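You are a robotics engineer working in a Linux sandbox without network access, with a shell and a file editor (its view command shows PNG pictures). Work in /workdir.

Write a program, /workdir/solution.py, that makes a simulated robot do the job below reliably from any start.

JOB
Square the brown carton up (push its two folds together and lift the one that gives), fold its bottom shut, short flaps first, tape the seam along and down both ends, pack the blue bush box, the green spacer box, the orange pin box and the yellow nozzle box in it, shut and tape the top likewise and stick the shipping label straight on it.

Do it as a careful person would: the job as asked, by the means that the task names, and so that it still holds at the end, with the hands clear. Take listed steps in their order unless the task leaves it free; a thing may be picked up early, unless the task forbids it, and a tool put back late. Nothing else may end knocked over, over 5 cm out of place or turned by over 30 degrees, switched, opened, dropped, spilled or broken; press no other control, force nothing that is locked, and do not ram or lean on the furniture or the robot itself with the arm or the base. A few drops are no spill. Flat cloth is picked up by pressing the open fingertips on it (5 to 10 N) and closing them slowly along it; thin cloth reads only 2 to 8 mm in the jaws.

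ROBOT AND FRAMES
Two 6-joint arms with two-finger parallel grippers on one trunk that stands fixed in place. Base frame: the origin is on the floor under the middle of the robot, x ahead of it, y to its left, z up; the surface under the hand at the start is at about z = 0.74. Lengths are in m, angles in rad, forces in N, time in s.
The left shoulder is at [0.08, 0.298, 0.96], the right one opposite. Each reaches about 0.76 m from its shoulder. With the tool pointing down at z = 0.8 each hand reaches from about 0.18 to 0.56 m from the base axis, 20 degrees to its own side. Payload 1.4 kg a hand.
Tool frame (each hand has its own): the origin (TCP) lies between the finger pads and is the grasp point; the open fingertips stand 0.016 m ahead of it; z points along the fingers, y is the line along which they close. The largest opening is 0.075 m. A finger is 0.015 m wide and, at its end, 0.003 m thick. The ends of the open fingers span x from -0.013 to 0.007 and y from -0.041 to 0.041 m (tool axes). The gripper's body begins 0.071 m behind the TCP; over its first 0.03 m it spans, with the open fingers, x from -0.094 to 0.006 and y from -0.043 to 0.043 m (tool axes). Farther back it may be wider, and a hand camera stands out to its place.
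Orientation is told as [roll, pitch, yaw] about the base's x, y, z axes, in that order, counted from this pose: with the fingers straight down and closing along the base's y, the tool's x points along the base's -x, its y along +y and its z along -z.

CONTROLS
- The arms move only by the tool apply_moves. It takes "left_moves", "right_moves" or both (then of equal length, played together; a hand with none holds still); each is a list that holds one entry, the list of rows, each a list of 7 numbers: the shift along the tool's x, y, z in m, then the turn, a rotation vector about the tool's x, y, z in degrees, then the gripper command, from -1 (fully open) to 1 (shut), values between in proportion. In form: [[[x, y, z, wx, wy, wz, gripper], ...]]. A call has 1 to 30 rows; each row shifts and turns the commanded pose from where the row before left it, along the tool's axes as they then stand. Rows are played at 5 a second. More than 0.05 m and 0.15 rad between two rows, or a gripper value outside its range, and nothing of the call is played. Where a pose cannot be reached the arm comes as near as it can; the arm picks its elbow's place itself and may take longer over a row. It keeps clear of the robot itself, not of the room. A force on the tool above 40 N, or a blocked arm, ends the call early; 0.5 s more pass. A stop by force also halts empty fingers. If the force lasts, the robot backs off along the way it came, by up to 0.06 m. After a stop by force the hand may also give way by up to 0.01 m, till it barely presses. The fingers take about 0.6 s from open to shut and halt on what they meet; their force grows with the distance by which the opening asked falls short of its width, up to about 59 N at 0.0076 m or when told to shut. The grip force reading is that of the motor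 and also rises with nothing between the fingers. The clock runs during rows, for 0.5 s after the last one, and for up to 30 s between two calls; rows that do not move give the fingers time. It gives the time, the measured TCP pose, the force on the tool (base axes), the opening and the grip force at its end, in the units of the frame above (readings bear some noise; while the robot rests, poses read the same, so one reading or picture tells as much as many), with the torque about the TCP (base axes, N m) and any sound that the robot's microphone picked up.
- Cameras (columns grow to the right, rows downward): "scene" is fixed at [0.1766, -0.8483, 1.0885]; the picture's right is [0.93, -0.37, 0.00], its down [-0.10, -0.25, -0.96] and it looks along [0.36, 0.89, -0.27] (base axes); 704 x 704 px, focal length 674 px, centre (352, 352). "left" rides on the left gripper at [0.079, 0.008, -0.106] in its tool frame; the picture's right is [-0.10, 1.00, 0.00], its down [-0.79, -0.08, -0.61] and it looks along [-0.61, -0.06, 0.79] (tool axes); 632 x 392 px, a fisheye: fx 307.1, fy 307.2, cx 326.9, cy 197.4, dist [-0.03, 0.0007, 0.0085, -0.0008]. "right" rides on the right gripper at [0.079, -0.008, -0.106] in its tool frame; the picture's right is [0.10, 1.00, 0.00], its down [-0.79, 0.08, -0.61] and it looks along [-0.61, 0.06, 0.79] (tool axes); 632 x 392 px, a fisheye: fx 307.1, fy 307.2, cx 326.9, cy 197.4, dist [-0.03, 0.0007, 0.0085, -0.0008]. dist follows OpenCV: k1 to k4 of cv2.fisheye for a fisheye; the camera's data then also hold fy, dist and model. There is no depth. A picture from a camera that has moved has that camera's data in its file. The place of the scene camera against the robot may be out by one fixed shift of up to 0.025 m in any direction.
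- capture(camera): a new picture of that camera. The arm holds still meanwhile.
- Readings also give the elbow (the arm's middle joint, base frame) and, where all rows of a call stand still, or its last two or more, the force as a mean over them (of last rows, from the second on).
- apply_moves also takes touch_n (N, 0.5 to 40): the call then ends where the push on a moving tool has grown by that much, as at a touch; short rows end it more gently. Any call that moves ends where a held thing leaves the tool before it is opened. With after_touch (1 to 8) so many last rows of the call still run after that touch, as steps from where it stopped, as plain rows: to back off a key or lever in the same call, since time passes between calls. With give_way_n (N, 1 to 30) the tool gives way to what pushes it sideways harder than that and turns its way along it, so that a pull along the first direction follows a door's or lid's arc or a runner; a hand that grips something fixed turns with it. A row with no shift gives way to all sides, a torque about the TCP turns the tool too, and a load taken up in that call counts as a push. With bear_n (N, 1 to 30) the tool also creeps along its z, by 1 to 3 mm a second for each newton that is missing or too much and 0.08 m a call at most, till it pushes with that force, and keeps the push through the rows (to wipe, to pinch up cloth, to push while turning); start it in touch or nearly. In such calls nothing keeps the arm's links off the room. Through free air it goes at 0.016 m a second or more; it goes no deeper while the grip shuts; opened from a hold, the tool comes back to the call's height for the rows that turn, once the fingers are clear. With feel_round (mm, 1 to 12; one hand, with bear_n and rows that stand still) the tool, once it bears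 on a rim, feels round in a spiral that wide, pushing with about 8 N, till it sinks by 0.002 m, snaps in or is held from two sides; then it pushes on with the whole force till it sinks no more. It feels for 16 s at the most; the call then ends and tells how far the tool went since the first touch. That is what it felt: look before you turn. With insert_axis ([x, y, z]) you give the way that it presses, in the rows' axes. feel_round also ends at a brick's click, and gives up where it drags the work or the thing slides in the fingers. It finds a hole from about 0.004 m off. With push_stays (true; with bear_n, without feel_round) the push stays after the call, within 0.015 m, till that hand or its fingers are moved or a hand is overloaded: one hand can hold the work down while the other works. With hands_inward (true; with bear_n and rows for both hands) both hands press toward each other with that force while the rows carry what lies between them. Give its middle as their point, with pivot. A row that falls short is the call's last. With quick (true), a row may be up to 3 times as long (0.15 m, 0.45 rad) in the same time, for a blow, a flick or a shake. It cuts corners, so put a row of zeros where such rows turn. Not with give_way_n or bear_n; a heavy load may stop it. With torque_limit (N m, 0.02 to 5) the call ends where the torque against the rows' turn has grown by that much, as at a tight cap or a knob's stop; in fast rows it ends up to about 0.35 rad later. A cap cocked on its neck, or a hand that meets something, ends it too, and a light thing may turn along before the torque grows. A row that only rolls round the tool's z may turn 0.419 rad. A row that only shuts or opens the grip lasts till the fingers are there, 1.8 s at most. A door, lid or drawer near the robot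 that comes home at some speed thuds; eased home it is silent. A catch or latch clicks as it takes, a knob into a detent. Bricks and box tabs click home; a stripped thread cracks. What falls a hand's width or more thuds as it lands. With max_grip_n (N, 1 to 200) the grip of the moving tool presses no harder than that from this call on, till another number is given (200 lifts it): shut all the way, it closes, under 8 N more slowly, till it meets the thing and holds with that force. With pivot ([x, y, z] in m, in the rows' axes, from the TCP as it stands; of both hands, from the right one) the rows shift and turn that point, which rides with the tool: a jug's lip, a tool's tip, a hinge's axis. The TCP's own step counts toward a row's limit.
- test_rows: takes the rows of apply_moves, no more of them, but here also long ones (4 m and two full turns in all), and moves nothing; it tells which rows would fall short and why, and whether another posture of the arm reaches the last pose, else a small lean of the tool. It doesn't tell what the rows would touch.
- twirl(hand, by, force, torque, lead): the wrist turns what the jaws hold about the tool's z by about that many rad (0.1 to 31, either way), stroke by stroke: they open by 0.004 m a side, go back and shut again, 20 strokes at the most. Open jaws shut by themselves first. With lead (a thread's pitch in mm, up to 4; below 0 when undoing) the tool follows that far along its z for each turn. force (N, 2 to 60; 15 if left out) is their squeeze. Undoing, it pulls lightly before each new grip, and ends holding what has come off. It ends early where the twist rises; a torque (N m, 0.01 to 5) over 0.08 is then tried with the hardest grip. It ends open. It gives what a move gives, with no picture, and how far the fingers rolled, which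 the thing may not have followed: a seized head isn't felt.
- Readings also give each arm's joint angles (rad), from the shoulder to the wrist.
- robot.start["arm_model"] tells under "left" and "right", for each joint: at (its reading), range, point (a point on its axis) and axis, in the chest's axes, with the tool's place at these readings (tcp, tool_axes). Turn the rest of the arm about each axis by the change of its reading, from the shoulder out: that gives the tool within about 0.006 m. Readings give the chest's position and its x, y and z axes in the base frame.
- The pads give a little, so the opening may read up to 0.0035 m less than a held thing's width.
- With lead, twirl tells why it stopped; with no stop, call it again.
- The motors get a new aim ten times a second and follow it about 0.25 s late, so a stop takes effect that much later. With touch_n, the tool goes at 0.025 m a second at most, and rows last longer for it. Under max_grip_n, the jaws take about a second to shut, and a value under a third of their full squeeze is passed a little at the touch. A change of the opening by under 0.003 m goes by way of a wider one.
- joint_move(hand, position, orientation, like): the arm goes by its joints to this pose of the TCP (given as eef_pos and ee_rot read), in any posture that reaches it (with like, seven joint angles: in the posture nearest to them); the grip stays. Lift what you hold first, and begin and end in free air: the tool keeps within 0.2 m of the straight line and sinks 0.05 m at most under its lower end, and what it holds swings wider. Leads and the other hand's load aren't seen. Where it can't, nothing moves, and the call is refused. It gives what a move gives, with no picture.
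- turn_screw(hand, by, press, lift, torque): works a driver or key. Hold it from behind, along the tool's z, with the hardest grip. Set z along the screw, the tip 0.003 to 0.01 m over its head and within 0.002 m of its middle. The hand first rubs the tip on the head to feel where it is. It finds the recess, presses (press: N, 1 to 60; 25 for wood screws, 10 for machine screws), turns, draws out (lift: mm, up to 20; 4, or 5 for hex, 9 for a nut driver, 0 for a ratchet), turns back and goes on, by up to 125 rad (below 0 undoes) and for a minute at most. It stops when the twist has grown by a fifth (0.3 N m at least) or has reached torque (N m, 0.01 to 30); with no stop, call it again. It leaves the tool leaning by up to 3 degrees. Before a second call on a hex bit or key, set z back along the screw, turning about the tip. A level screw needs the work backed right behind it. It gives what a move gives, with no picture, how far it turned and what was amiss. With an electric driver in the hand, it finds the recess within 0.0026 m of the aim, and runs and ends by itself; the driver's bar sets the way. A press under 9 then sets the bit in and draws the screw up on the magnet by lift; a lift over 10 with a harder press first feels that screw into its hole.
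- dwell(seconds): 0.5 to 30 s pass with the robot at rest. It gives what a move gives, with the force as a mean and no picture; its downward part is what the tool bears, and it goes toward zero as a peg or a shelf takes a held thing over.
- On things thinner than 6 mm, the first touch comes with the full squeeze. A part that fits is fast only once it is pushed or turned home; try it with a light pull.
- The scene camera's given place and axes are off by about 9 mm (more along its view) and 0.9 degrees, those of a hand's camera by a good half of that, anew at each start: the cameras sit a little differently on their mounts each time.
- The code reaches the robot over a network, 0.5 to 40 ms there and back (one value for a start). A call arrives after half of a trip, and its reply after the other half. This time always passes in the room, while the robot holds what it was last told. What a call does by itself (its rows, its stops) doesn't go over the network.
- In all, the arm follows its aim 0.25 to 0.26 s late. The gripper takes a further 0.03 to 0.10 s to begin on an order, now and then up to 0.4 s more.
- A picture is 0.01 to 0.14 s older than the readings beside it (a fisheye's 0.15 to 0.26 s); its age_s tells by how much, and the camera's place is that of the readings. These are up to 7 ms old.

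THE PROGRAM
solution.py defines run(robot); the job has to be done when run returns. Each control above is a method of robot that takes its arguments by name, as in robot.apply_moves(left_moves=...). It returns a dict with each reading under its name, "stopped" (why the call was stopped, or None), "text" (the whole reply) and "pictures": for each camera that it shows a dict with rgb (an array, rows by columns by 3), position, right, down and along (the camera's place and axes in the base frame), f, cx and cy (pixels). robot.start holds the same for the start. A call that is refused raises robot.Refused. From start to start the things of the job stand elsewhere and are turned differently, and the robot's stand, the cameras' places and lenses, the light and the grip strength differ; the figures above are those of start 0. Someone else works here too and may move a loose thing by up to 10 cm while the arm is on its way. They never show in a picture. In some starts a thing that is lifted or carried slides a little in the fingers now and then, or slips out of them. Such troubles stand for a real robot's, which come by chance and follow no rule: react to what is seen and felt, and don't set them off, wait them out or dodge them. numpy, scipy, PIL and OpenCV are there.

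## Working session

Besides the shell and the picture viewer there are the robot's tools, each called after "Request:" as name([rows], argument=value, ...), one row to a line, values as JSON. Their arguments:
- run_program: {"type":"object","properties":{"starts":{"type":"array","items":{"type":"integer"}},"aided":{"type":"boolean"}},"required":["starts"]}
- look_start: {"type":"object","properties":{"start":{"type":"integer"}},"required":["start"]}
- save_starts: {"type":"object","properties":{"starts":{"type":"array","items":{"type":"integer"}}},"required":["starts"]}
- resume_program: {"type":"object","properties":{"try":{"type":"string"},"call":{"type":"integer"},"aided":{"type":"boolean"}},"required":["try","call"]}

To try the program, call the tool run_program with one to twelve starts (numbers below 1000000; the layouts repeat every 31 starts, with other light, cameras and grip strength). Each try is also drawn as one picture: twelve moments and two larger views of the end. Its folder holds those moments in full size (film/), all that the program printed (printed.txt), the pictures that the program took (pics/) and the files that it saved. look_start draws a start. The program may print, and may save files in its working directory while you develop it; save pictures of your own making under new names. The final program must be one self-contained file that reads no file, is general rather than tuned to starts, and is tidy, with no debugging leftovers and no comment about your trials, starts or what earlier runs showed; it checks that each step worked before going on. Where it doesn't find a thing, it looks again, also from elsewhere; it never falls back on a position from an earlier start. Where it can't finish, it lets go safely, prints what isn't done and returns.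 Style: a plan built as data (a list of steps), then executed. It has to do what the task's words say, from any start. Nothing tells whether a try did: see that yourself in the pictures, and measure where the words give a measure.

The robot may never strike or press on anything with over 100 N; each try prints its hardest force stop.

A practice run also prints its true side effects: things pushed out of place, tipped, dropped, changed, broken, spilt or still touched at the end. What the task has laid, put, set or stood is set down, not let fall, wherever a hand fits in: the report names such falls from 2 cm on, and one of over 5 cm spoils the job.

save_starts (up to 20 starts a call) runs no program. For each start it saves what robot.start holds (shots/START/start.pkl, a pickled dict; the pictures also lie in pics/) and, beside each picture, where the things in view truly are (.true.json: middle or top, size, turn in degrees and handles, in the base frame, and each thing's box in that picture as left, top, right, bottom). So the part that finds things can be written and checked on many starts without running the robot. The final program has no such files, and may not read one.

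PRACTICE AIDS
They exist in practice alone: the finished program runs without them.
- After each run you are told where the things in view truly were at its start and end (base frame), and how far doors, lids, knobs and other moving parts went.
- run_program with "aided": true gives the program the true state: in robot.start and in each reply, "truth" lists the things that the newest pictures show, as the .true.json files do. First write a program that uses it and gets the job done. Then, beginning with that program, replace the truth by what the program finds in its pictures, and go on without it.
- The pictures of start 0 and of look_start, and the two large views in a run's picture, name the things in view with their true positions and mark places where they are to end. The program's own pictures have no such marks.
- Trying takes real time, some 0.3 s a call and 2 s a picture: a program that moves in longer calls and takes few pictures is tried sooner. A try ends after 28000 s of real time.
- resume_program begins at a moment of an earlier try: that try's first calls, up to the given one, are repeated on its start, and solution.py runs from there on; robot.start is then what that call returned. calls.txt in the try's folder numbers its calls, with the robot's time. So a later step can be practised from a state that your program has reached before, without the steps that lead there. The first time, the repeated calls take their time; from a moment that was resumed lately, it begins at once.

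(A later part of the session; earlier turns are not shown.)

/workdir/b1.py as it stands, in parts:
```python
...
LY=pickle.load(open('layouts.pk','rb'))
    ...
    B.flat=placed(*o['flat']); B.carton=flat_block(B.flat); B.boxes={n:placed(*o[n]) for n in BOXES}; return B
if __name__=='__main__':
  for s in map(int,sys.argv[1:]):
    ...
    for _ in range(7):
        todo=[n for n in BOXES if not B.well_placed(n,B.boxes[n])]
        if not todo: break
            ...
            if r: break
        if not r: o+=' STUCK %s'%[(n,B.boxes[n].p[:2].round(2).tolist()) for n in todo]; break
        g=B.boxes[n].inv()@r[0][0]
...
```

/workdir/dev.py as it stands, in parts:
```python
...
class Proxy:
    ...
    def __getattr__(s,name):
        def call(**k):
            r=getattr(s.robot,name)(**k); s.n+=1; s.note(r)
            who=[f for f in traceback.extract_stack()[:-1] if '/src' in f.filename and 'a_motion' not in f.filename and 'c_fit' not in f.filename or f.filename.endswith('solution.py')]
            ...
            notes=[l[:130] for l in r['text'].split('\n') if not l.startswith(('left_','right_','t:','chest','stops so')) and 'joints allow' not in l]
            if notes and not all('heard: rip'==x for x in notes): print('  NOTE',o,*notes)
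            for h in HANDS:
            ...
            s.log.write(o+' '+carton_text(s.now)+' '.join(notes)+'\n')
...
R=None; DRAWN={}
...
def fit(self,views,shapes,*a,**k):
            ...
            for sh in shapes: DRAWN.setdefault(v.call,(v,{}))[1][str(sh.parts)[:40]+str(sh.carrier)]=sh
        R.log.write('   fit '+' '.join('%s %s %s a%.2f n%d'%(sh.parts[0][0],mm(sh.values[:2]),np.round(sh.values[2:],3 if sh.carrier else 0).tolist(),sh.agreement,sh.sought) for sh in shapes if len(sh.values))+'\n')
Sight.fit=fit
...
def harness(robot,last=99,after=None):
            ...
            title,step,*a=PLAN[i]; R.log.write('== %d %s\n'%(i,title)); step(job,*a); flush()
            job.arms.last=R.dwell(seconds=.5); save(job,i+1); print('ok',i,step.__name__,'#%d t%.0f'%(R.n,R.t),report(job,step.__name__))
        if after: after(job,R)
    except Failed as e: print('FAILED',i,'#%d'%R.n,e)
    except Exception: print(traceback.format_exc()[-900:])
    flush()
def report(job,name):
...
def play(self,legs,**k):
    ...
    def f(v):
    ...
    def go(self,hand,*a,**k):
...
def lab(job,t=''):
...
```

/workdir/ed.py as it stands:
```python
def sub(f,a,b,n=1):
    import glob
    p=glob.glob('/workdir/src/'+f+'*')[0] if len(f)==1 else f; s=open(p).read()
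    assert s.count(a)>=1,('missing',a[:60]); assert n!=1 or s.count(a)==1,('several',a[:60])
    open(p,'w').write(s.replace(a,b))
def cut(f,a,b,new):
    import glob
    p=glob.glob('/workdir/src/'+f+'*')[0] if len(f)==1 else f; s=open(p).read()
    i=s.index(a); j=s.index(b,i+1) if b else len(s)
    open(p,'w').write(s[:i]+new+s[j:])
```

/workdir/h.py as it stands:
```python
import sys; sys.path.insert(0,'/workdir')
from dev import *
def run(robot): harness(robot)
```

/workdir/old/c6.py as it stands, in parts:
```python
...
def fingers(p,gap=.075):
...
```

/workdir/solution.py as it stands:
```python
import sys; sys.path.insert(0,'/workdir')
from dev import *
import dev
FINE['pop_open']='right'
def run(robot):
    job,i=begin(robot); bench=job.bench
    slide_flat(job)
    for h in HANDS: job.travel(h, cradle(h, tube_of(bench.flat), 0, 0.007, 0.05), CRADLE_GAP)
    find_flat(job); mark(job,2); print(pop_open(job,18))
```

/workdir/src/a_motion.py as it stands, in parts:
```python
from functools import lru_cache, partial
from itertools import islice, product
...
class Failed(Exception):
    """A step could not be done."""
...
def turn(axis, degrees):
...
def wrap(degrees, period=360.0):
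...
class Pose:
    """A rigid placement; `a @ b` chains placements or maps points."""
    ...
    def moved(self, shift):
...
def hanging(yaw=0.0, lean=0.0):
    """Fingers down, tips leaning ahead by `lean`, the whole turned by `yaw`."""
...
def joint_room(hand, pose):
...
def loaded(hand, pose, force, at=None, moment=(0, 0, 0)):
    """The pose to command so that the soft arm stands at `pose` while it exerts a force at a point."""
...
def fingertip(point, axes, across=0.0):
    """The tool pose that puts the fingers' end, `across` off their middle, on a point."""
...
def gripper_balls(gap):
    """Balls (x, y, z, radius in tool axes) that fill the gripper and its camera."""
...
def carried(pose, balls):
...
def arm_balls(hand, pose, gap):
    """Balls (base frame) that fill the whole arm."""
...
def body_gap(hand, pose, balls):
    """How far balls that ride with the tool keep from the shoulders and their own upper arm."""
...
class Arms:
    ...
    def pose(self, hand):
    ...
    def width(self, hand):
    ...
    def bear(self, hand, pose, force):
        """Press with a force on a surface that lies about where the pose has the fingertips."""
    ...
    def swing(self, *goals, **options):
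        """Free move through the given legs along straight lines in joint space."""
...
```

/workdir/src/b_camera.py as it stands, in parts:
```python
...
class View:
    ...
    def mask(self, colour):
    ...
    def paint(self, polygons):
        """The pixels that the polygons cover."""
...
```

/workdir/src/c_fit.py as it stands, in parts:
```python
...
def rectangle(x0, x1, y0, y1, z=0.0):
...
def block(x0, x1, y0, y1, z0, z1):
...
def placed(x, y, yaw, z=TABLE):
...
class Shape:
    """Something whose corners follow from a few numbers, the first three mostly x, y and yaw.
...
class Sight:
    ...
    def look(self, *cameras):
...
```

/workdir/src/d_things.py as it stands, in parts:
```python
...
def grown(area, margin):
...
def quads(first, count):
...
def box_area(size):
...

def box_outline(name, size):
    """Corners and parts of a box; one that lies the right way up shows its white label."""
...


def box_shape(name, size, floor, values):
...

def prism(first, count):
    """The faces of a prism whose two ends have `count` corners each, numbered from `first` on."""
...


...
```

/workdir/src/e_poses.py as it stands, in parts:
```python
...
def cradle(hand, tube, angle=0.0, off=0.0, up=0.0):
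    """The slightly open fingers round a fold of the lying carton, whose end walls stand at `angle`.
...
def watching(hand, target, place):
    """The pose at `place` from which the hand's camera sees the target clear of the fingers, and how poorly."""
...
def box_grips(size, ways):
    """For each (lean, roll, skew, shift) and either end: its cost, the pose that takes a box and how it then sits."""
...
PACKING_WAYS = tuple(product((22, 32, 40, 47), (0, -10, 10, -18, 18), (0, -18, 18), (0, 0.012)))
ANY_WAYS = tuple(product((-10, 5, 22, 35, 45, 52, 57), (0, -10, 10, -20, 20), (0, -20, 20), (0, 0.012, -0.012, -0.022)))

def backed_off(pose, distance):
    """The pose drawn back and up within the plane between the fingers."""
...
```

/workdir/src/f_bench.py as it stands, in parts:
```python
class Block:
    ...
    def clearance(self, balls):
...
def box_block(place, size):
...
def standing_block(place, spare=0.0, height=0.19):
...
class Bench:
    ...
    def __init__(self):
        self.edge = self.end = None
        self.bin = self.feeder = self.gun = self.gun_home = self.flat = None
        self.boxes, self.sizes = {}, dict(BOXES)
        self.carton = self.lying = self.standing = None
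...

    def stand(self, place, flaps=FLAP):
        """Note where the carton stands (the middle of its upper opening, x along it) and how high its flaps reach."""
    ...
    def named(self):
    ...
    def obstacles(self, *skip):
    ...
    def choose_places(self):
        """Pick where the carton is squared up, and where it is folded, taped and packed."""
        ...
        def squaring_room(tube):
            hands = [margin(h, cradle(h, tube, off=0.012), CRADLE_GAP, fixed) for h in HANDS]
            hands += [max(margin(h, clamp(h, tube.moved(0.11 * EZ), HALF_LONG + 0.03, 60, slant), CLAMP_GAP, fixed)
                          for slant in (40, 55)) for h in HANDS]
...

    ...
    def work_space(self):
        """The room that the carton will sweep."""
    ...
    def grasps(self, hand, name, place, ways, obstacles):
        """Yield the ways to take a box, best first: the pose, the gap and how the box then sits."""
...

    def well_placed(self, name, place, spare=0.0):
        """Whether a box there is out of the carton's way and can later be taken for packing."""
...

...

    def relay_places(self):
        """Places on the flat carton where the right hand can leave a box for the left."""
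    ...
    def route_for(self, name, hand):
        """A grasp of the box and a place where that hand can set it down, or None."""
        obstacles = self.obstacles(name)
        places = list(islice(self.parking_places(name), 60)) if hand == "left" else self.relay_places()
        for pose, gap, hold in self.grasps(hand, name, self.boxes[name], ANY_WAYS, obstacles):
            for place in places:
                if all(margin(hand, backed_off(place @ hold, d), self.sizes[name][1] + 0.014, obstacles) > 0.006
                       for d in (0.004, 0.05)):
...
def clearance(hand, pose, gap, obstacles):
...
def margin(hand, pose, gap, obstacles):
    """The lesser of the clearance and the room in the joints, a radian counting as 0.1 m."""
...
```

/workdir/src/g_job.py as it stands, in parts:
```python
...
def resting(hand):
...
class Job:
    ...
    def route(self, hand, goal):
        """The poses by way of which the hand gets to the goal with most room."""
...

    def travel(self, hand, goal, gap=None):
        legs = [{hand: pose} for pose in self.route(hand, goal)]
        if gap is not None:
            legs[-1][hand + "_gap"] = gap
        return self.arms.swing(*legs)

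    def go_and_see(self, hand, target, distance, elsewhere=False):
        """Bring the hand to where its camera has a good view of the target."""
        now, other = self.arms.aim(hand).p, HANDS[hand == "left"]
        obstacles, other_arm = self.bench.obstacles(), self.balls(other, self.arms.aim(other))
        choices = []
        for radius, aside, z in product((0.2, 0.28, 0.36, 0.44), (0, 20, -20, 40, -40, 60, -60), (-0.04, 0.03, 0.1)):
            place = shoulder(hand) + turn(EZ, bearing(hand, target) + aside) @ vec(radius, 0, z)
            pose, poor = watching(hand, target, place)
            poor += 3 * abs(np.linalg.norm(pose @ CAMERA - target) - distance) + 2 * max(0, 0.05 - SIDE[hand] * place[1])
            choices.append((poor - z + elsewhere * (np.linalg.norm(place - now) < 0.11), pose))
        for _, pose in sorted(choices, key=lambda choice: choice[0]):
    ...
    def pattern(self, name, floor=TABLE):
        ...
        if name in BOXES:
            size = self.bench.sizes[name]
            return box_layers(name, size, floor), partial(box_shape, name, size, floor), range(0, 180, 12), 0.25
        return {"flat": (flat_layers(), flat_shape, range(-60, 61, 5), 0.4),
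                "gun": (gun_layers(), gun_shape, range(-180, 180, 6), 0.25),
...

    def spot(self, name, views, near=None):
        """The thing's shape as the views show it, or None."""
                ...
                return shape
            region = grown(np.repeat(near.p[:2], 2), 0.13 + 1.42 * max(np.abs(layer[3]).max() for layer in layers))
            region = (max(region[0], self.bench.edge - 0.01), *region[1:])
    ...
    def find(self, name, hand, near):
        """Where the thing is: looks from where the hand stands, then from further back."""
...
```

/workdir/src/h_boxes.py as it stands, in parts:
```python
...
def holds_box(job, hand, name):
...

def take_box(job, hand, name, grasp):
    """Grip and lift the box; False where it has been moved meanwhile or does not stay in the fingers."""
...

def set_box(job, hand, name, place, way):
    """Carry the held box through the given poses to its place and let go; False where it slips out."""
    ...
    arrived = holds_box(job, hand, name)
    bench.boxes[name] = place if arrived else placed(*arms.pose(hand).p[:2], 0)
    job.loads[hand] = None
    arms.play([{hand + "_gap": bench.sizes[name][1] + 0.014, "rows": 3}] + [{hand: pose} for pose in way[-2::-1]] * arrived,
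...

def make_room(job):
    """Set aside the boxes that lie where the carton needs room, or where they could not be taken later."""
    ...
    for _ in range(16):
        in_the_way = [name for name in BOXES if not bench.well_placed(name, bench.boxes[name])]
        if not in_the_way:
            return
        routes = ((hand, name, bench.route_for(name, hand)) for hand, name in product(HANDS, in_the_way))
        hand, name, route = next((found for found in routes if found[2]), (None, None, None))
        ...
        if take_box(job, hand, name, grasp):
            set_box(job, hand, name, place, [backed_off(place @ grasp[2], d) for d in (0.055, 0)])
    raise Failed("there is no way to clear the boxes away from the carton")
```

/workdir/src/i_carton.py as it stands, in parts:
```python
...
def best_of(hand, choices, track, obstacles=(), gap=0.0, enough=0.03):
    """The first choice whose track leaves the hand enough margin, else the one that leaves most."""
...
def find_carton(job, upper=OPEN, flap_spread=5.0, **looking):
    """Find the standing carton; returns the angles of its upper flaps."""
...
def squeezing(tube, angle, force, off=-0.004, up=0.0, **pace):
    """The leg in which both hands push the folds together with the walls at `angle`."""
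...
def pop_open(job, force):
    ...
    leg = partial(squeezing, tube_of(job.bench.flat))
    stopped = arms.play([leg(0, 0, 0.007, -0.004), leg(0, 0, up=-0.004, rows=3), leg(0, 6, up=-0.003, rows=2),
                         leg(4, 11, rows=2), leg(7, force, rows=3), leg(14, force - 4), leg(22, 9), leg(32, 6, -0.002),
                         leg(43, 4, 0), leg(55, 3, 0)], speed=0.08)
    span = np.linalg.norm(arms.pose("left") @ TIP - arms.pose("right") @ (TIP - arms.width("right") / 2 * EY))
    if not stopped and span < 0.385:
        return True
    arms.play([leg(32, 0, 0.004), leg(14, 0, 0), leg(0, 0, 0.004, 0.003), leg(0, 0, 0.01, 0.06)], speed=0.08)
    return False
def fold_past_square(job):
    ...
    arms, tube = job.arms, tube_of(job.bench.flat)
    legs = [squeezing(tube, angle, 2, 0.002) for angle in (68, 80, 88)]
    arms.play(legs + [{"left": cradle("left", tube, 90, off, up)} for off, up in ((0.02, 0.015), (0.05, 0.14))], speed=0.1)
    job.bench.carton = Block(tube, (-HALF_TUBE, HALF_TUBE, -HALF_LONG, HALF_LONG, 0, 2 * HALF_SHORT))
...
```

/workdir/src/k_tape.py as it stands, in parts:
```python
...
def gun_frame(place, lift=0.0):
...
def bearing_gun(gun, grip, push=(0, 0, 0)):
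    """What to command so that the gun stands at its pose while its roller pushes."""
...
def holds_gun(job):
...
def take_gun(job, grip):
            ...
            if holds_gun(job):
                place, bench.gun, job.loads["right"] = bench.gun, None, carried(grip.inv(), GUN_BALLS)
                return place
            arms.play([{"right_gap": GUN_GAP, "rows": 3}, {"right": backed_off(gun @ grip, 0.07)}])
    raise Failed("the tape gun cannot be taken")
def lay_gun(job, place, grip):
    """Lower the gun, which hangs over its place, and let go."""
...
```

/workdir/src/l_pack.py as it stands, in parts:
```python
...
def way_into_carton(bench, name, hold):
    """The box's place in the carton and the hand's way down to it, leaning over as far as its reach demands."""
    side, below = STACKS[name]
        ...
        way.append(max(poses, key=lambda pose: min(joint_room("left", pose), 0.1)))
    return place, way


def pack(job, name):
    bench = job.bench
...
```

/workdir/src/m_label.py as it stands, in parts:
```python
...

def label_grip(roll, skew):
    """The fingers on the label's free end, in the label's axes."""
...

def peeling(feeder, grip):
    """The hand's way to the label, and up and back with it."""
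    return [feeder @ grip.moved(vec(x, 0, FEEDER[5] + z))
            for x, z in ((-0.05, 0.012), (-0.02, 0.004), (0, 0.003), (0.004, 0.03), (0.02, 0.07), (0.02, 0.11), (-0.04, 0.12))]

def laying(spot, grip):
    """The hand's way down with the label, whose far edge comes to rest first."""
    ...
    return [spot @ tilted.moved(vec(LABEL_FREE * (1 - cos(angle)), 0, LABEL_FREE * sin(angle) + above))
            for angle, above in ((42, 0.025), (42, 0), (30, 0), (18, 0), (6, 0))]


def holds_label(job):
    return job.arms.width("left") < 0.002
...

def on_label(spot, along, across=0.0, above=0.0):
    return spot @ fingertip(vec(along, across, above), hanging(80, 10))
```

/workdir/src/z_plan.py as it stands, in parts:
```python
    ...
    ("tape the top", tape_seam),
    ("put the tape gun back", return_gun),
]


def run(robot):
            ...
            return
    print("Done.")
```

```bash
cd /workdir; cat > /tmp/e.py <<'E'
from ed import *
# squaring
cut('i','    stopped = arms.play([leg(0, 0, 0.007','    arms.play([leg(32, 0, 0.004)','''    stopped = arms.play([leg(0, 0, 0.007, -0.004), leg(0, 0, up=-0.004, rows=3), leg(0, 6, up=-0.003, rows=2),
                         leg(4, 11, rows=2), leg(7, force, rows=3), leg(14, force - 1, rows=3), leg(22, force - 3, rows=3),
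                         leg(32, force - 6, -0.002, rows=4), leg(43, 9, 0), leg(55, 6, 0)], speed=0.08)
    span = np.linalg.norm(arms.pose("left") @ TIP - arms.pose("right") @ (TIP - arms.width("right") / 2 * EY))
    if not stopped and span < 0.385 and sum(arms.lag(h, arms.aim(h)) for h in HANDS) > 0.014:
        return True
''')
sub('i','((0.02, 0.015), (0.05, 0.14))','((0.006, 0.01), (0.012, 0.06), (0.05, 0.14))')
sub('i','legs = [squeezing(tube, angle, 2, 0.002) for angle in (68, 80, 88)]','legs = [squeezing(tube, angle, force, 0.002) for angle, force in ((68, 4), (80, 3), (88, 2))]')
sub('f','''            hands = [margin(h, cradle(h, tube, off=0.012), CRADLE_GAP, fixed) for h in HANDS]
''','''            hands = [min(margin(h, cradle(h, tube, angle, 0.008), CRADLE_GAP, fixed) for angle in (0, 22, 45)) for h in HANDS]
''')
# travel
cut('g','    def travel(self','    def go_and_see','''    def travel(self, hand, goal, gap=None):
        """Move through free air; after a knock, rise and try again. Ends early where a load slips out."""
        arms = self.arms
        for _ in range(3):
            legs = [{hand: pose} for pose in self.route(hand, goal)]
            if gap is not None:
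                legs[-1][hand + "_gap"] = gap
            if not arms.swing(*legs) or arms.lag(hand, goal) < 0.015 or self.has_lost(hand):
                return
            arms.go(hand, arms.aim(hand).moved(vec(-0.01, 0.02 * SIDE[hand], 0.05)), speed=0.1)
        raise Failed(f"the {hand} arm is held up on its way")

    def has_lost(self, hand):
        return self.loads[hand] is not None and self.arms.width(hand) < 0.012

''')
# tumbled boxes
cut('d','def box_outline','def prism','''def box_shape(name, size, label_up, floor, values):
    corners = np.vstack([block(*box_area(size), 0, size[2]), rectangle(*grown(box_area(size), -0.006), size[2])])
    parts = [(name, BLOCK_FACES)] + [("white", quads(2, 1))] * label_up
    return Shape(lambda v: placed(*v, floor) @ corners, parts, values, LOOSE)


def box_layers(name, size, label_up, floor):
    area, z = box_area(size), size[2] + floor - TABLE
    inner = grown(area, -0.007)
    if not label_up:
        return [(name, z, 1, area), (name, z - size[2] / 2, -1, grown(area, 0.035), grown(area, 0.015))]
    return [(name, z, 2, area, grown(area, -0.006)), (name, z, -1, inner), ("white", z, 0.5, inner),
            (name, z, -0.5, grown(area, 0.02), grown(area, 0.004))]


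''')
sub('g','''            size = self.bench.sizes[name]
            return box_layers(name, size, floor), partial(box_shape, name, size, floor), range(0, 180, 12), 0.25
''','''            form = (name, self.bench.sizes[name], self.bench.label_up[name], floor)
            return box_layers(*form), partial(box_shape, *form), range(0, 180, 12), 0.25
''')
sub('f','self.boxes, self.sizes = {}, dict(BOXES)','self.boxes, self.sizes, self.label_up = {}, dict(BOXES), dict.fromkeys(BOXES, True)')
sub('h','''def take_box(''','''def spot_tumbled(job, name, views, near):
    """The shape of a box that may lie on any of its sides, or None."""
    bench, (a, b, c) = job.bench, BOXES[name]
    found = []
    for form in (((a, b, c), True), ((a, b, c), False), ((a, c, b), False), ((b, c, a), False)):
        bench.sizes[name], bench.label_up[name] = form
        shape = job.spot(name, views, near, 0.25)
        found.append((shape.agreement + 0.05 * form[1] if shape else 0, form, shape))
    agreement, (bench.sizes[name], bench.label_up[name]), shape = max(found, key=lambda entry: entry[0])
    return shape if agreement > 0.5 else None


def find_fallen(job, hand, name):
    """Look for a box that has slipped out of the fingers."""
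    near, views = placed(*job.arms.pose(hand).p[:2], 0), []
    job.bench.boxes.pop(name, None)
    for count, distance in enumerate((0.28, 0.28, 0.36, 0.42)):
        job.go_and_see(hand, near.p, distance, elsewhere=count > 0)
        views += job.sight.look(hand)
        shape = count and spot_tumbled(job, name, views, near)
        if shape:
            job.bench.boxes[name] = shape.place
            return
    raise Failed(f"the {name} box has slipped out and is not to be seen")


def take_box(''')
sub('g','def spot(self, name, views, near=None):','def spot(self, name, views, near=None, within=0.13):')
sub('g','np.repeat(near.p[:2], 2), 0.13 +','np.repeat(near.p[:2], 2), within +')
sub('h','''    bench.boxes[name] = place if arrived else placed(*arms.pose(hand).p[:2], 0)
''','')
sub('h','''            set_box(job, hand, name, place, [backed_off(place @ grasp[2], d) for d in (0.055, 0)])
''','''            if set_box(job, hand, name, [backed_off(place @ grasp[2], d) for d in (0.055, 0)]):
                bench.boxes[name] = place
            else:
                find_fallen(job, hand, name)
''')
sub('h','def set_box(job, hand, name, place, way):','def set_box(job, hand, name, way):')
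cut('l','def pack(',None,'''def is_inside(job, name):
    """Look down into the carton: whether the box's colour shows within its opening."""
    carton = job.bench.standing
    job.travel("left", watching("left", vec(0.42, 0.22, TABLE), vec(0.34, 0.24, 0.99))[0])
    job.travel("right", watching("right", carton @ vec(0.03, 0, -0.06), carton @ vec(0.04, -0.01, 0.15))[0], OPENING)
    view, = job.sight.look("right")
    opening = view.paint([carton @ rectangle(*box_area((LONG, SHORT)))])
    return np.sum(opening & view.mask(name) & ~view.hidden) > 150


def pack(job, name):
    bench = job.bench
    for _ in range(8):
        job.travel("right", watching("right", bench.standing.p, bench.standing @ vec(0, -0.2, 0.18))[0], OPENING)
        grasp = next(bench.grasps("left", name, bench.boxes[name], PACKING_WAYS, bench.obstacles(name)), None)
        if not grasp:
            make_room(job)
        elif take_box(job, "left", name, grasp):
            job.travel("left", way_into_carton(bench, name, grasp[2])[0])
            if holds_box(job, "left", name):
                find_carton(job, free=("right",))
            set_box(job, "left", name, way_into_carton(bench, name, grasp[2]))
            last_held = job.arms.pose("left").p
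            if is_inside(job, name):
                return
            find_fallen(job, "left", name, last_held)
    raise Failed(f"the {name} box cannot be packed")
''')
sub('l','    return place, way\n','    return way\n')
sub('l','''"""The box's place in the carton and the hand's way down to it, leaning''','''"""The hand's way down to the box's place in the carton, leaning''')
sub('h','def find_fallen(job, hand, name):','def find_fallen(job, hand, name, last_held):')
sub('h','placed(*job.arms.pose(hand).p[:2], 0), []\n    job.bench.boxes.pop(name, None)\n','placed(*last_held[:2], 0), []\n')
sub('h','find_fallen(job, hand, name)\n','find_fallen(job, hand, name, job.arms.pose(hand).p)\n')
sub('h','for name in BOXES if not bench.well_placed(name, bench.boxes[name])]','for name, place in bench.boxes.items() if not bench.well_placed(name, place)]')
sub('h','product(HANDS, in_the_way))','product(HANDS[:1 + bool(bench.flat)], in_the_way))')
# label
cut('m','def label_grip','def peeling','''def label_grip(roll, skew, across):
    """The fingers on the label's free end, in the label's axes."""
    return fingertip(vec(LABEL[0] + LABEL_BITE, across, 0), hanging(skew, 75) @ turn(EZ, roll))


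''')
sub('m','(18, 0), (6, 0))','(18, 0), (4, 0))')
cut('m','def holds_label',None,'''def on_label(spot, along, across=0.0, above=0.0):
    return spot @ fingertip(vec(along, across, above), hanging(90, 10))


def lying_label(job, views, guess, leeway):
    """Where a flat label lies, its height within about `leeway` of the guess; None where there is none."""
    shape = Shape(lambda v: placed(*v) @ rectangle(*LABEL), [("white", quads(0, 1))],
                  (*guess.p[:2], guess.yaw, guess.p[2]), (*LOOSE, leeway))
    job.sight.fit(views, [shape], (20, 10, 5, 3))
    return placed(*shape.values) if shape.agreement > 0.6 else None


def label_slip(job, views, grip):
    """How the label, which droops from the left hand, has shifted and turned about the fingertips."""
    def slid(v):
        return placed(*v[:3], 0).moved(grip @ TIP) @ Pose(-(grip @ TIP))

    def build(v):
        slopes = np.array([(cos(angle), 0, -sin(angle)) for angle in vec(0, 0.7, 1, 1.1) * v[3]])
        spine = np.cumsum(np.vstack([LABEL[0] * EX, slopes * LABEL[1] / 2]), axis=0)
        return grip.inv() @ slid(v) @ np.vstack([spine + y * EY for y in LABEL[2:]])

    faces = [(i, i + 1, i + 6, i + 5) for i in range(4)]
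    shape = Shape(build, [("white", faces)], (0, 0, 0, 20), (0.008, 0.008, 10, 10), "left")
    job.sight.fit(views, [shape], (25, 12, 6, 3))
    return slid(shape.values) if shape.agreement > 0.45 and shape.doubt[2] < 1.5 else Pose()


def take_label(job):
    """Pinch the label's free end and peel it off the feeder; returns how it sits in the left hand."""
    arms, bench = job.arms, job.bench
    styles = [(roll, skew, across) for across in (0, -0.02) for roll in (90, -90) for skew in (0, 15, -15, 30, -30, 45)]

    def track(style):
        return peeling(label, label_grip(*style)) + laying(bench.standing @ LABEL_SPOT, label_grip(*style))

    for _ in range(5):
        job.go_and_see("left", bench.feeder.p + FEEDER[5] * EZ, 0.26)
        bench.feeder = job.find("feeder", "left", bench.feeder)
        label = bench.feeder.moved(FEEDER[5] * EZ)
        grip = label_grip(*best_of("left", styles, track, bench.obstacles("label", "feeder", "carton"), LABEL_GAP, 0.012))
        job.travel("left", peeling(label, grip)[-1], LABEL_GAP)
        label = lying_label(job, job.sight.look("left"), label, 0.006)
        if not label:
            continue
        way = peeling(label, grip)
        arms.go("left", way[0], speed=0.12)
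        arms.play([{"left": way[1]}, {"left": way[2]}, {"left_gap": 0.0, "rows": 5}], speed=0.06)
        if arms.width("left") < 0.002:
            arms.go("left", *way[3:], speed=0.05)
            if not lying_label(job, job.sight.look("left"), label, 0.003):
                return grip
        arms.play([{"left_gap": LABEL_GAP, "rows": 3}, {"left": way[0]}], speed=0.06)
    raise Failed("the label cannot be taken")


def stick_label(job):
    """Lay the label along one top flap, hold it down while the left hand lets go, and press it on all over."""
    arms, bench = job.arms, job.bench
    lookout = watching("right", bench.standing @ LABEL_SPOT.p, bench.standing @ vec(0.04, -0.08, 0.15))[0]
    job.travel("right", lookout.moved(-0.08 * EY), OPENING)
    grip = take_label(job)
    job.travel("left", laying(bench.standing @ LABEL_SPOT, grip)[0].moved(0.02 * EZ))
    arms.play([{"left": laying(bench.standing @ LABEL_SPOT, grip)[0], "right": lookout}], speed=0.1)
    views = job.sight.look("right", "scene")
    find_carton(job, SHUT, views=views, free=("right",))
    spot = bench.standing @ LABEL_SPOT
    way = laying(spot, label_slip(job, views, grip).inv() @ grip)
    arms.go("left", *way, speed=0.05)
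    arms.go("right", on_label(spot, 0.045, 0, 0.03), gap=0.0)
    met = arms.bear("right", on_label(spot, 0.045), -7 * EZ)
    spot = spot.moved(met.p - on_label(spot, 0.045).p)

    def dab(*at):
        return [on_label(spot, *at, 0.012), *[loaded("right", on_label(spot, *at), -9 * EZ)] * 3, on_label(spot, *at, 0.012)]

    arms.go("right", dab(0.045)[-1], *dab(0.02)[:-1], speed=0.08)
    arms.play([{"left_gap": 0.012, "rows": 3}, {"left": way[-1].moved(spot.R @ vec(-0.03, 0, 0.003)), "speed": 0.03},
               {"left": way[-1].moved(spot.R @ vec(-0.06, 0.04, 0.06))}])
    job.travel("left", resting("left"), OPENING)
    arms.play([{"right": dab(0.02)[-1]}, {"right_gap": 0.049, "rows": 3}])
    arms.go("right", *(pose for at in product((0.02, 0, -0.02), (0, -0.026, 0.026)) for pose in dab(*at)), speed=0.08)
    arms.go("right", lookout, gap=OPENING)
    views = job.sight.look("right", "scene")
    find_carton(job, SHUT, views=views)
    label = lying_label(job, views, bench.standing @ LABEL_SPOT, 0.002)
    if not label or abs(wrap(label.yaw - bench.standing.yaw)) > 5:
        raise Failed("the label does not lie straight on the carton")


def stand_clear(job):
    """Put down what is still held, and take both hands out of the way."""
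    arms, bench = job.arms, job.bench
    if bench.gun_home and not bench.gun and holds_gun(job):
        job.travel("right", bearing_gun(gun_frame(bench.gun_taken[0], 0.05), bench.gun_taken[1]))
        lay_gun(job, *bench.gun_taken)
    for h in HANDS:
        if job.loads[h] is not None and not job.has_lost(h):
            arms.go(h, arms.aim(h).moved((TABLE + 0.03 - arms.aim(h).p[2]) * EZ), touch_n=10)
        job.loads[h] = None
        arms.play([{h + "_gap": min(OPENING, arms.width(h) + 0.015), "rows": 3}])
        job.travel(h, resting(h), OPENING)
''')
sub('m','''def peeling(feeder, grip):''','''def peeling(label, grip):''')
sub('m','feeder @ grip.moved(vec(x, 0, FEEDER[5] + z))','label @ grip.moved(vec(x, 0, z))')
sub('m','(0.02, 0.11), (-0.04, 0.12))','(0.02, 0.11), (-0.03, 0.12))')
sub('k','''                place, bench.gun, job.loads["right"] = bench.gun, None, carried(grip.inv(), GUN_BALLS)
                return place
''','''                bench.gun_taken, bench.gun, job.loads["right"] = (bench.gun, grip), None, carried(grip.inv(), GUN_BALLS)
                return bench.gun_taken[0]
''')
sub('f','self.gun = self.gun_home = self.flat','self.gun = self.gun_home = self.gun_taken = self.flat')
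sub('z','''    ("put the tape gun back", return_gun),
''','''    ("put the tape gun back", return_gun),
    ("stick the label on", stick_label),
    ("take the hands clear", stand_clear),
''')
sub('z','''            return
    print("Done.")''','''            with suppress(Failed, robot.Refused):
                stand_clear(job)
            return
    print("Done.")''')
sub('a','from functools','from contextlib import suppress\nfrom functools')
sub('dev.py',"if notes and not all('heard: rip'==x for x in notes): print('  NOTE',o,*notes)","if [x for x in notes if x not in('heard: rip','heard: snap') and 'as much as was asked' not in x]: print('  NOTE',o,*notes)")
sub('dev.py',"print('ok',i,step.__name__,'#%d t%.0f'%(R.n,R.t),report(job,step.__name__))","print('%d#%d'%(i,R.n),end=' ')")
sub('dev.py',"        if after: after(job,R)\n","        if after: after(job,R)\n        if last==99: lab(job,'DONE')\n")
sub('dev.py',"        R.log.write('   fit '","        if max(sh.agreement for sh in shapes)>.3: R.log.write('   fit '")
E
PYTHONPATH=. python3 /tmp/e.py; cp h.py solution.py; python3 b1.py $(seq 0 15) > o1.txt & python3 b1.py $(seq 16 30) > o2.txt; wait; cat o1.txt o2.txt | sed 's/\[0\./[./g; s/ 0\./ ./g; s/-0\./-./g; s/  */ /g; s/ r-*0->/>/g' | cut -c1-170
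```

```text
0 e0.26 sq[ .37 -.02] 0 w[ .39 -.12] | Lb l35>[.33 .49] | Lo l35>[.32 .4 ] 3s
1 e0.21 sq[ .37 -.08] -7 w[ .39 -.12] | Lg l5>[.27 .44] 3s
2 e0.26 sq[ .37 -.02] 0 w[ .39 -.12] | Lb l35>[.33 .49] | Lo l35>[.39 .27] 3s
3 e0.31 sq[ .41 -.1 ] -14 w[ .42 -.1 ] STUCK [('orange', [.71, .1])] 2s
4 e0.26 sq[ .39 -.12] 0 w[ .39 -.12] | Lb l35>[.32 .34] | Ro l35>[ .43 -.16] | Ro l35>[ .43 -.16] | Ro l35>[ .43 -.16] | Ro l35>[ .43 -.16] | Ro l35>[ .43 -.16] | Ro l35>
5 e0.31 sq[ .43 -.16] 0 w[ .42 -.1 ] | Lb l35>[.38 .34] | Lo l35>[.38 .26] 3s
6 e0.26 sq[ .39 -.12] 0 w[ .38 -.12] | Lb l35>[.32 .34] | Lo l35>[.33 .22] | Ly l35>[.49 .12] 5s
7 e0.26 sq[ .41 -.18] -7 w[ .39 -.12] | Lb l35>[.32 .34] | Lo l35>[.33 .22] 3s
8 e0.26 sq[ .39 -.08] 0 w[ .39 -.12] | Lb l22>[.33 .39] | Lo l35>[.33 .29] 3s
9 e0.26 sq[ .39 -.08] -7 w[ .39 -.12] | Lb l22>[.33 .44] | Lo l35>[.3 .19] 3s
10 e0.21 sq[ .37 -.18] -7 w[ .39 -.12] | Lb l35>[.27 .34] | Lo l22 r20->[.38 .11] 4s
11 e0.26 sq[ .37 -.08] -7 w[ .39 -.12] 1s
12 e0.26 sq[ .37 -.12] -7 w[ .39 -.12] | Lb l22>[.33 .34] | Lo l22>[.33 .11] 3s
13 e0.21 sq[ .37 -.22] -14 w[ .39 -.12] | Lb l22>[.27 .34] | Lo l52>[.41 .06] 3s
14 e0.31 sq[ .41 -.12] -14 w[ .42 -.1 ] | Lo l35>[.38 .34] | Ly l52>[.38 .26] 3s
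15 e0.26 sq[ .39 -.16] -7 w[ .39 -.12] | Lb l35>[.32 .34] | Lo l35>[.33 .09] 3s
16 e0.26 sq[ .41 -.16] -7 w[ .39 -.12] | Lb l35>[.32 .34] | Lo l35>[.3 .22] 3s
17 e0.21 sq[ .37 -.22] -14 w[ .39 -.12] | Lb l35>[.27 .34] | Lo l5>[.27 .22] | Ly l52 r-20->[.44 .09] 5s
18 e0.31 sq[ .45 -.16] 0 w[ .42 -.1 ] | Lb l35>[.38 .34] | Lo l35>[.38 .26] | Ly l35>[.48 .12] 3s
19 e0.26 sq[ .39 -.12] 0 w[ .39 -.12] | Lb l35>[.32 .34] | Lo l35>[.33 .22] 4s
20 e0.26 sq[ .41 -.18] -7 w[ .39 -.12] | Lb l35>[.32 .34] | Ly l10>[.3 .11] 4s
21 e0.21 sq[ .37 -.14] -7 w[ .39 -.12] | Lb l22>[.3 .14] | Ry l52>[ .37 -.08] | Ly l35>[.42 .12] 6s
22 e0.36 sq[ .46 -.14] 0 w[ .47 -.05] | Lg l35 r10->[.43 .34] | Lo l35 r-10->[.42 .15] | Ry l57 r10->[ .43 -.15] | Ly l35>[.52 .12] 6s
23 e0.31 sq[ .41 -.12] -14 w[ .42 -.1 ] | Lb l35>[.38 .49] 2s
24 e0.36 sq[ .46 -.14] 0 w[ .47 -.05] | Lb l35>[.43 .34] | Ly l35>[.43 .26] | Ro l45 r-20->[ .45 -.18] | Lo l35 r-10->[.53 .12] 7s
25 e0.26 sq[ .39 -.06] 0 w[ .39 -.12] | Lg l35>[.33 .49] | Lo l35>[.33 .4 ] 2s
26 e0.36 sq[ .46 -.12] 0 w[ .47 -.05] | Lb l35>[.43 .34] | Lo l52>[.43 .26] | Ly l35>[.52 .12] 4s
27 e0.21 sq[ .37 -.16] -7 w[ .39 -.12] | Lb l35>[.27 .39] 2s
28 e0.31 sq[ .41 -.16] -7 w[ .42 -.1 ] | Lb l35>[.38 .44] 2s
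29 e0.31 sq[ .45 -.16] 0 w[ .42 -.1 ] | Lb l35>[.38 .34] | Ly l35 r-10->[.38 .26] | Ro l52 r-10->[ .41 -.16] | Lo l35>[.48 .12] 5s
30 e0.31 sq[ .41 -.14] 0 w[ .42 -.1 ] | Lb l35>[.38 .34] | Lg l35>[.38 .26] | Lo l45 r10->[.38 .19] 3s
```

```bash
cd /workdir; cat > b2.py <<'E'
from b1 import *
def plot(B,title):
    im=np.full((420,620,3),255,np.uint8); f=lambda p:np.round(np.c_[(0.55-p[:,1])*560,(0.88-p[:,0])*560]).astype(np.int32)
    cols=dict(blue=(255,0,0),green=(0,160,0),orange=(0,120,255),yellow=(0,200,200))
    for t in B.work_space(): cv2.polylines(im,[f(t.pose@rectangle(*t.bounds[:4]))],True,(200,200,200))
    for n,t in B.named().items():
        if t: cv2.polylines(im,[f(t.pose@rectangle(*t.bounds[:4]))],True,cols.get(n,(0,0,0)),1+(n in cols))
    cv2.polylines(im,[f(np.array([[0,B.end],[1,B.end]]))],False,(0,0,0)); cv2.putText(im,title,(400,20),0,.7,(0,0,0)); return im
if __name__=='__main__':
    ims=[]
    for s in map(int,sys.argv[1:]): B=bench(s); B.choose_places(); ims.append(plot(B,str(s)))
    cv2.imwrite('m.png',np.vstack([np.hstack(ims[i:i+2]) for i in range(0,len(ims),2)]))
E
python3 b2.py 3 4 26 13; python3 - <<'E'
from b1 import *
for s in (3,4): print({k:np.round(v,3).tolist() for k,v in LY[s].items()})
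E
```

```text
{'flat': [0.502, -0.107, 0.904], 'gun': [0.438, -0.47, 10.367], 'bin': [0.57, 0.415, 0.0], 'blue': [0.539, 0.154, 85.0], 'green': [0.392, 0.314, 48.0], 'orange': [0.714, 0.098, -15.0], 'yellow': [0.558, 0.26, 68.0], 'shipping': [0.67, 0.205, 0.0]}
{'flat': [0.46, -0.299, 2.0], 'gun': [0.395, -0.596, 3.513], 'bin': [0.52, 0.265, 0.0], 'blue': [0.305, -0.02, 78.0], 'green': [0.352, 0.167, -84.0], 'orange': [0.481, 0.016, -22.0], 'yellow': [0.494, 0.125, -35.0], 'shipping': [0.612, 0.031, -30.0]}
```

View /workdir/m.png

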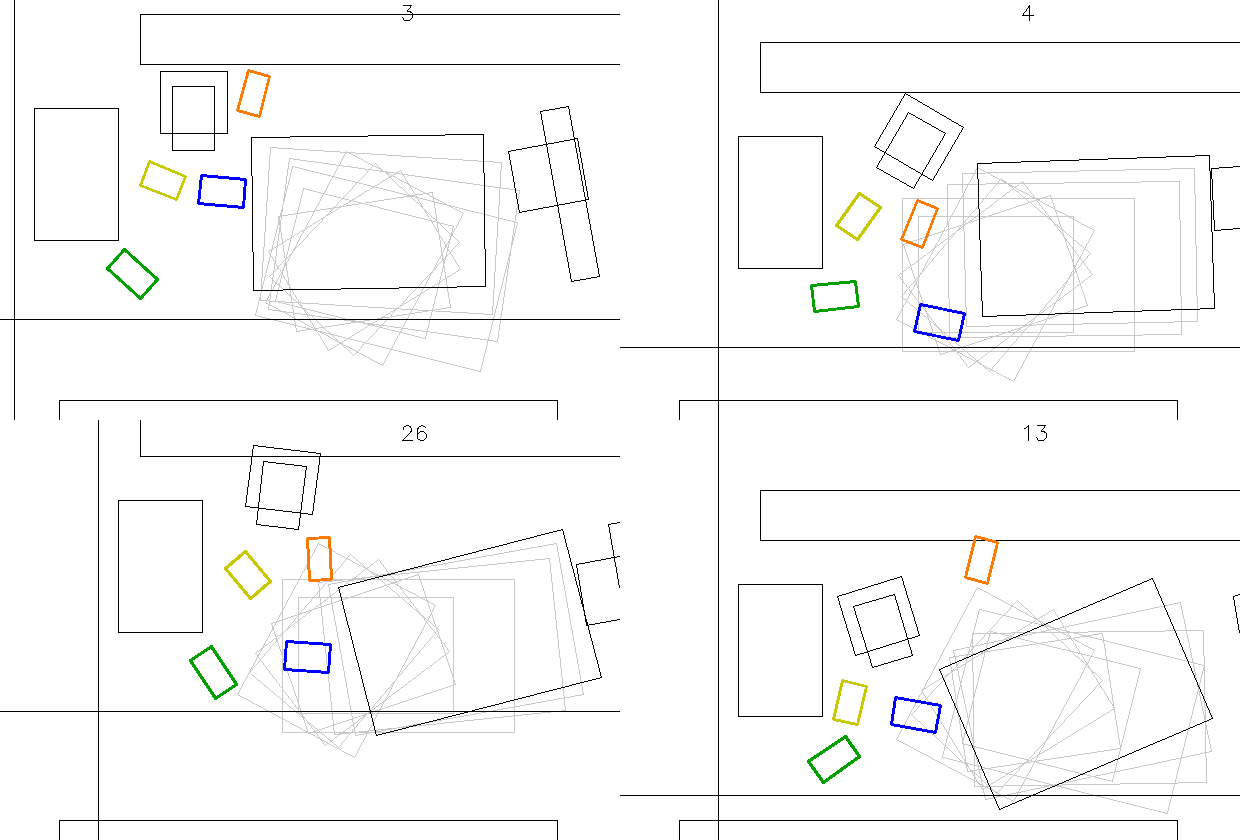

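```bash
cd /workdir; python3 - <<'E'
from b1 import *
B=bench(3); B.choose_places(); out=[]
for way in product((45,52,57,62),(0,10,20,30,-10,-20,-30),(0,20,32),(0,-.012,-.022,-.028)):
    for c,take,hold in box_grips(BOXES['orange'],[way]):
        p=B.boxes['orange']@take; jr=joint_room('left',p)
        if jr>.05:
            cl={n:min(t.clearance(arm_balls('left',backed_off(p,d),.055)) for d in (0,.03,.07)) for n,t in B.named().items() if t and n!='orange'}; n=min(cl,key=cl.get); out.append((round(1000*cl[n]),n,way,round(jr,2)))
print(*sorted(out)[::-1][:8],sep='\n')
B=bench(4); B.choose_places(); B.boxes['blue']=placed(.32,.34,0)
for x in (.305,.32,.34):
  for lean in (5,12,22):
    c,take,hold=box_grips(BOXES['orange'],[(lean,0,0,0)])[0]; p=placed(x,.26,0)@take
    print(x,lean,round(joint_room('left',p),2),[round(1000*body_gap('left',backed_off(p,d),gripper_balls(0.))) for d in (0,.07)],{n:round(1000*c) for n,t in B.named().items() if t and n!='orange' and (c:=min(t.clearance(arm_balls('left',backed_off(p,d),.055)) for d in (0,.03,.07)))<.012})
E
```

```text
(2, 'carton', (52, 20, 20, -0.028), np.float64(0.05))
(1, 'carton', (52, 10, 20, -0.022), np.float64(0.18))
(1, 'carton', (52, 10, 20, -0.028), np.float64(0.27))
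(-1, 'feeder', (52, -10, 32, 0), np.float64(0.1))
(-1, 'carton', (52, 0, 32, -0.022), np.float64(0.12))
(-1, 'carton', (52, 0, 32, -0.028), np.float64(0.21))
(-1, 'carton', (52, 0, 20, 0), np.float64(0.06))
(-2, 'feeder', (52, 0, 20, -0.012), np.float64(0.24))
0.305 5 0.71 [74, 51] {'bin': 9}
0.305 12 0.58 [68, 36] {'stand': 9}
0.305 22 0.4 [65, 24] {'stand': -10}
0.32 5 0.77 [88, 65] {'bin': -6}
0.32 12 0.64 [81, 50] {'bin': 3}
0.32 22 0.46 [77, 37] {'stand': 3}
0.34 5 0.86 [106, 84] {'bin': -26}
0.34 12 0.73 [98, 69] {'bin': -17}
0.34 22 0.54 [94, 54] {'bin': -3}
```

```bash
cd /workdir; cat > /tmp/e.py <<'E'
from ed import *
cut('f','    def well_placed','    def relay_places','''    def in_the_way(self, name, place, spare=0.0):
        rim = box_block(place, self.sizes[name]).rim()
        return min(zone.clearance(rim) for zone in self.work_space()) < spare

    def handy(self, name, place, ways=PACKING_WAYS):
        """Whether a box there can later be taken for packing."""
        return any(self.grasps("left", name, place, ways, self.obstacles("carton", name) + [standing_block(self.work, 0.01)]))

    def parking_places(self, name):
        """Yield free places for a box: roomy ones first, and of those the ones furthest out of the way."""
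        others = self.obstacles("table", name)
        spots = product(np.arange(self.edge + 0.045, 0.62, 0.0125), np.arange(-0.05, self.end - 0.035, 0.0125))
        spots = sorted(spots, key=lambda s: np.hypot(s[0] - self.edge - 0.07, s[1] - self.end + 0.04))
        for (least, most), (x, y), yaw in product(((0.022, 1), (0.011, 0.022)), spots, (0, -30, -60, 25)):
            place = placed(x, y, yaw)
            rim = box_block(place, self.sizes[name]).rim()
            if (least < min(thing.clearance(rim) for thing in others) <= most and not self.in_the_way(name, place, 0.01)
                    and self.handy(name, place, PACKING_WAYS[:1])):
                yield place

''')
sub('f','''        places = list(islice(self.parking_places(name), 60)) if hand == "left" else self.relay_places()
''','''        places = list(islice(self.parking_places(name), 60))
        if hand == "right":
            places = self.relay_places() if places and self.flat and self.boxes[name].p[2] == TABLE else []
''')
sub('e','(0, 0.012, -0.012, -0.022)','(0, 0.012, -0.014, -0.026)')
cut('h','def make_room',None,'''def shift_a_box(job, names):
    """Move one of the named boxes to a better place; False where there is no way to."""
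    bench = job.bench
    routes = ((hand, name, bench.route_for(name, hand)) for hand, name in product(HANDS, names))
    hand, name, route = next((found for found in routes if found[2]), (None, None, None))
    if not route:
        return False
    grasp, place = route
    job.travel(HANDS[hand == "left"], resting(HANDS[hand == "left"]))
    if take_box(job, hand, name, grasp):
        if set_box(job, hand, name, [backed_off(place @ grasp[2], d) for d in (0.055, 0)]):
            bench.boxes[name] = place
        else:
            find_fallen(job, hand, name, job.arms.pose(hand).p)
    return True


def make_room(job):
    """Set aside the boxes that lie where the carton needs room, or where they could not be taken later."""
    bench = job.bench
    for _ in range(16):
        if not shift_a_box(job, [name for name, place in bench.boxes.items()
                                 if bench.in_the_way(name, place) or not bench.handy(name, place)]):
            break
    if any(bench.in_the_way(name, place, -0.01) for name, place in bench.boxes.items()):
        raise Failed("there is no way to clear the boxes away from the carton")
''')
sub('l','''            make_room(job)
''','''            if not shift_a_box(job, [name]) and not shift_a_box(job, list(bench.boxes)):
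                break
''')
sub('b1.py','not B.well_placed(n,B.boxes[n])','B.in_the_way(n,B.boxes[n]) or not B.handy(n,B.boxes[n])')
sub('b1.py',"        if not r: o+=","        if not r and B.flat and not any(B.in_the_way(n,B.boxes[n]) for n in todo): B.flat=None; B.stand(B.work.moved(.1*EZ)); o+=' LATER'; continue\n        if not r: o+=")
E
PYTHONPATH=. python3 /tmp/e.py; python3 b1.py 3 4 21 22 24 29
```

```text
3 e0.31 sq[ 0.41 -0.1 ] -14 w[ 0.42 -0.1 ] LATER | Lo l57 r20->[0.38 0.49] 3s
4 e0.26 sq[ 0.39 -0.12] 0 w[ 0.39 -0.12] | Lb l35 r0->[0.32 0.34] | Lo l35 r0->[0.42 0.1 ] 5s
21 e0.21 sq[ 0.37 -0.14] -7 w[ 0.39 -0.12] | Lb l22 r0->[0.3  0.14] | Ry l57 r0->[ 0.37 -0.08] | Ly l35 r0->[0.42 0.12] 11s
22 e0.36 sq[ 0.46 -0.14] 0 w[ 0.47 -0.05] | Lg l35 r10->[0.43 0.34] | Lo l35 r-10->[0.42 0.15] | Ry l57 r20->[ 0.43 -0.15] | Ly l35 r0->[0.52 0.12] 11s
24 e0.36 sq[ 0.46 -0.14] 0 w[ 0.47 -0.05] | Lb l35 r0->[0.43 0.34] | Ly l35 r0->[0.43 0.26] | Ro l45 r-20->[ 0.45 -0.18] | Lo l35 r-10->[0.53 0.12] 12s
29 e0.31 sq[ 0.45 -0.16] 0 w[ 0.42 -0.1 ] | Lb l35 r0->[0.38 0.34] | Ly l35 r-10->[0.38 0.26] | Ro l57 r-20->[ 0.41 -0.16] | Lo l35 r0->[0.48 0.12] 7s
```

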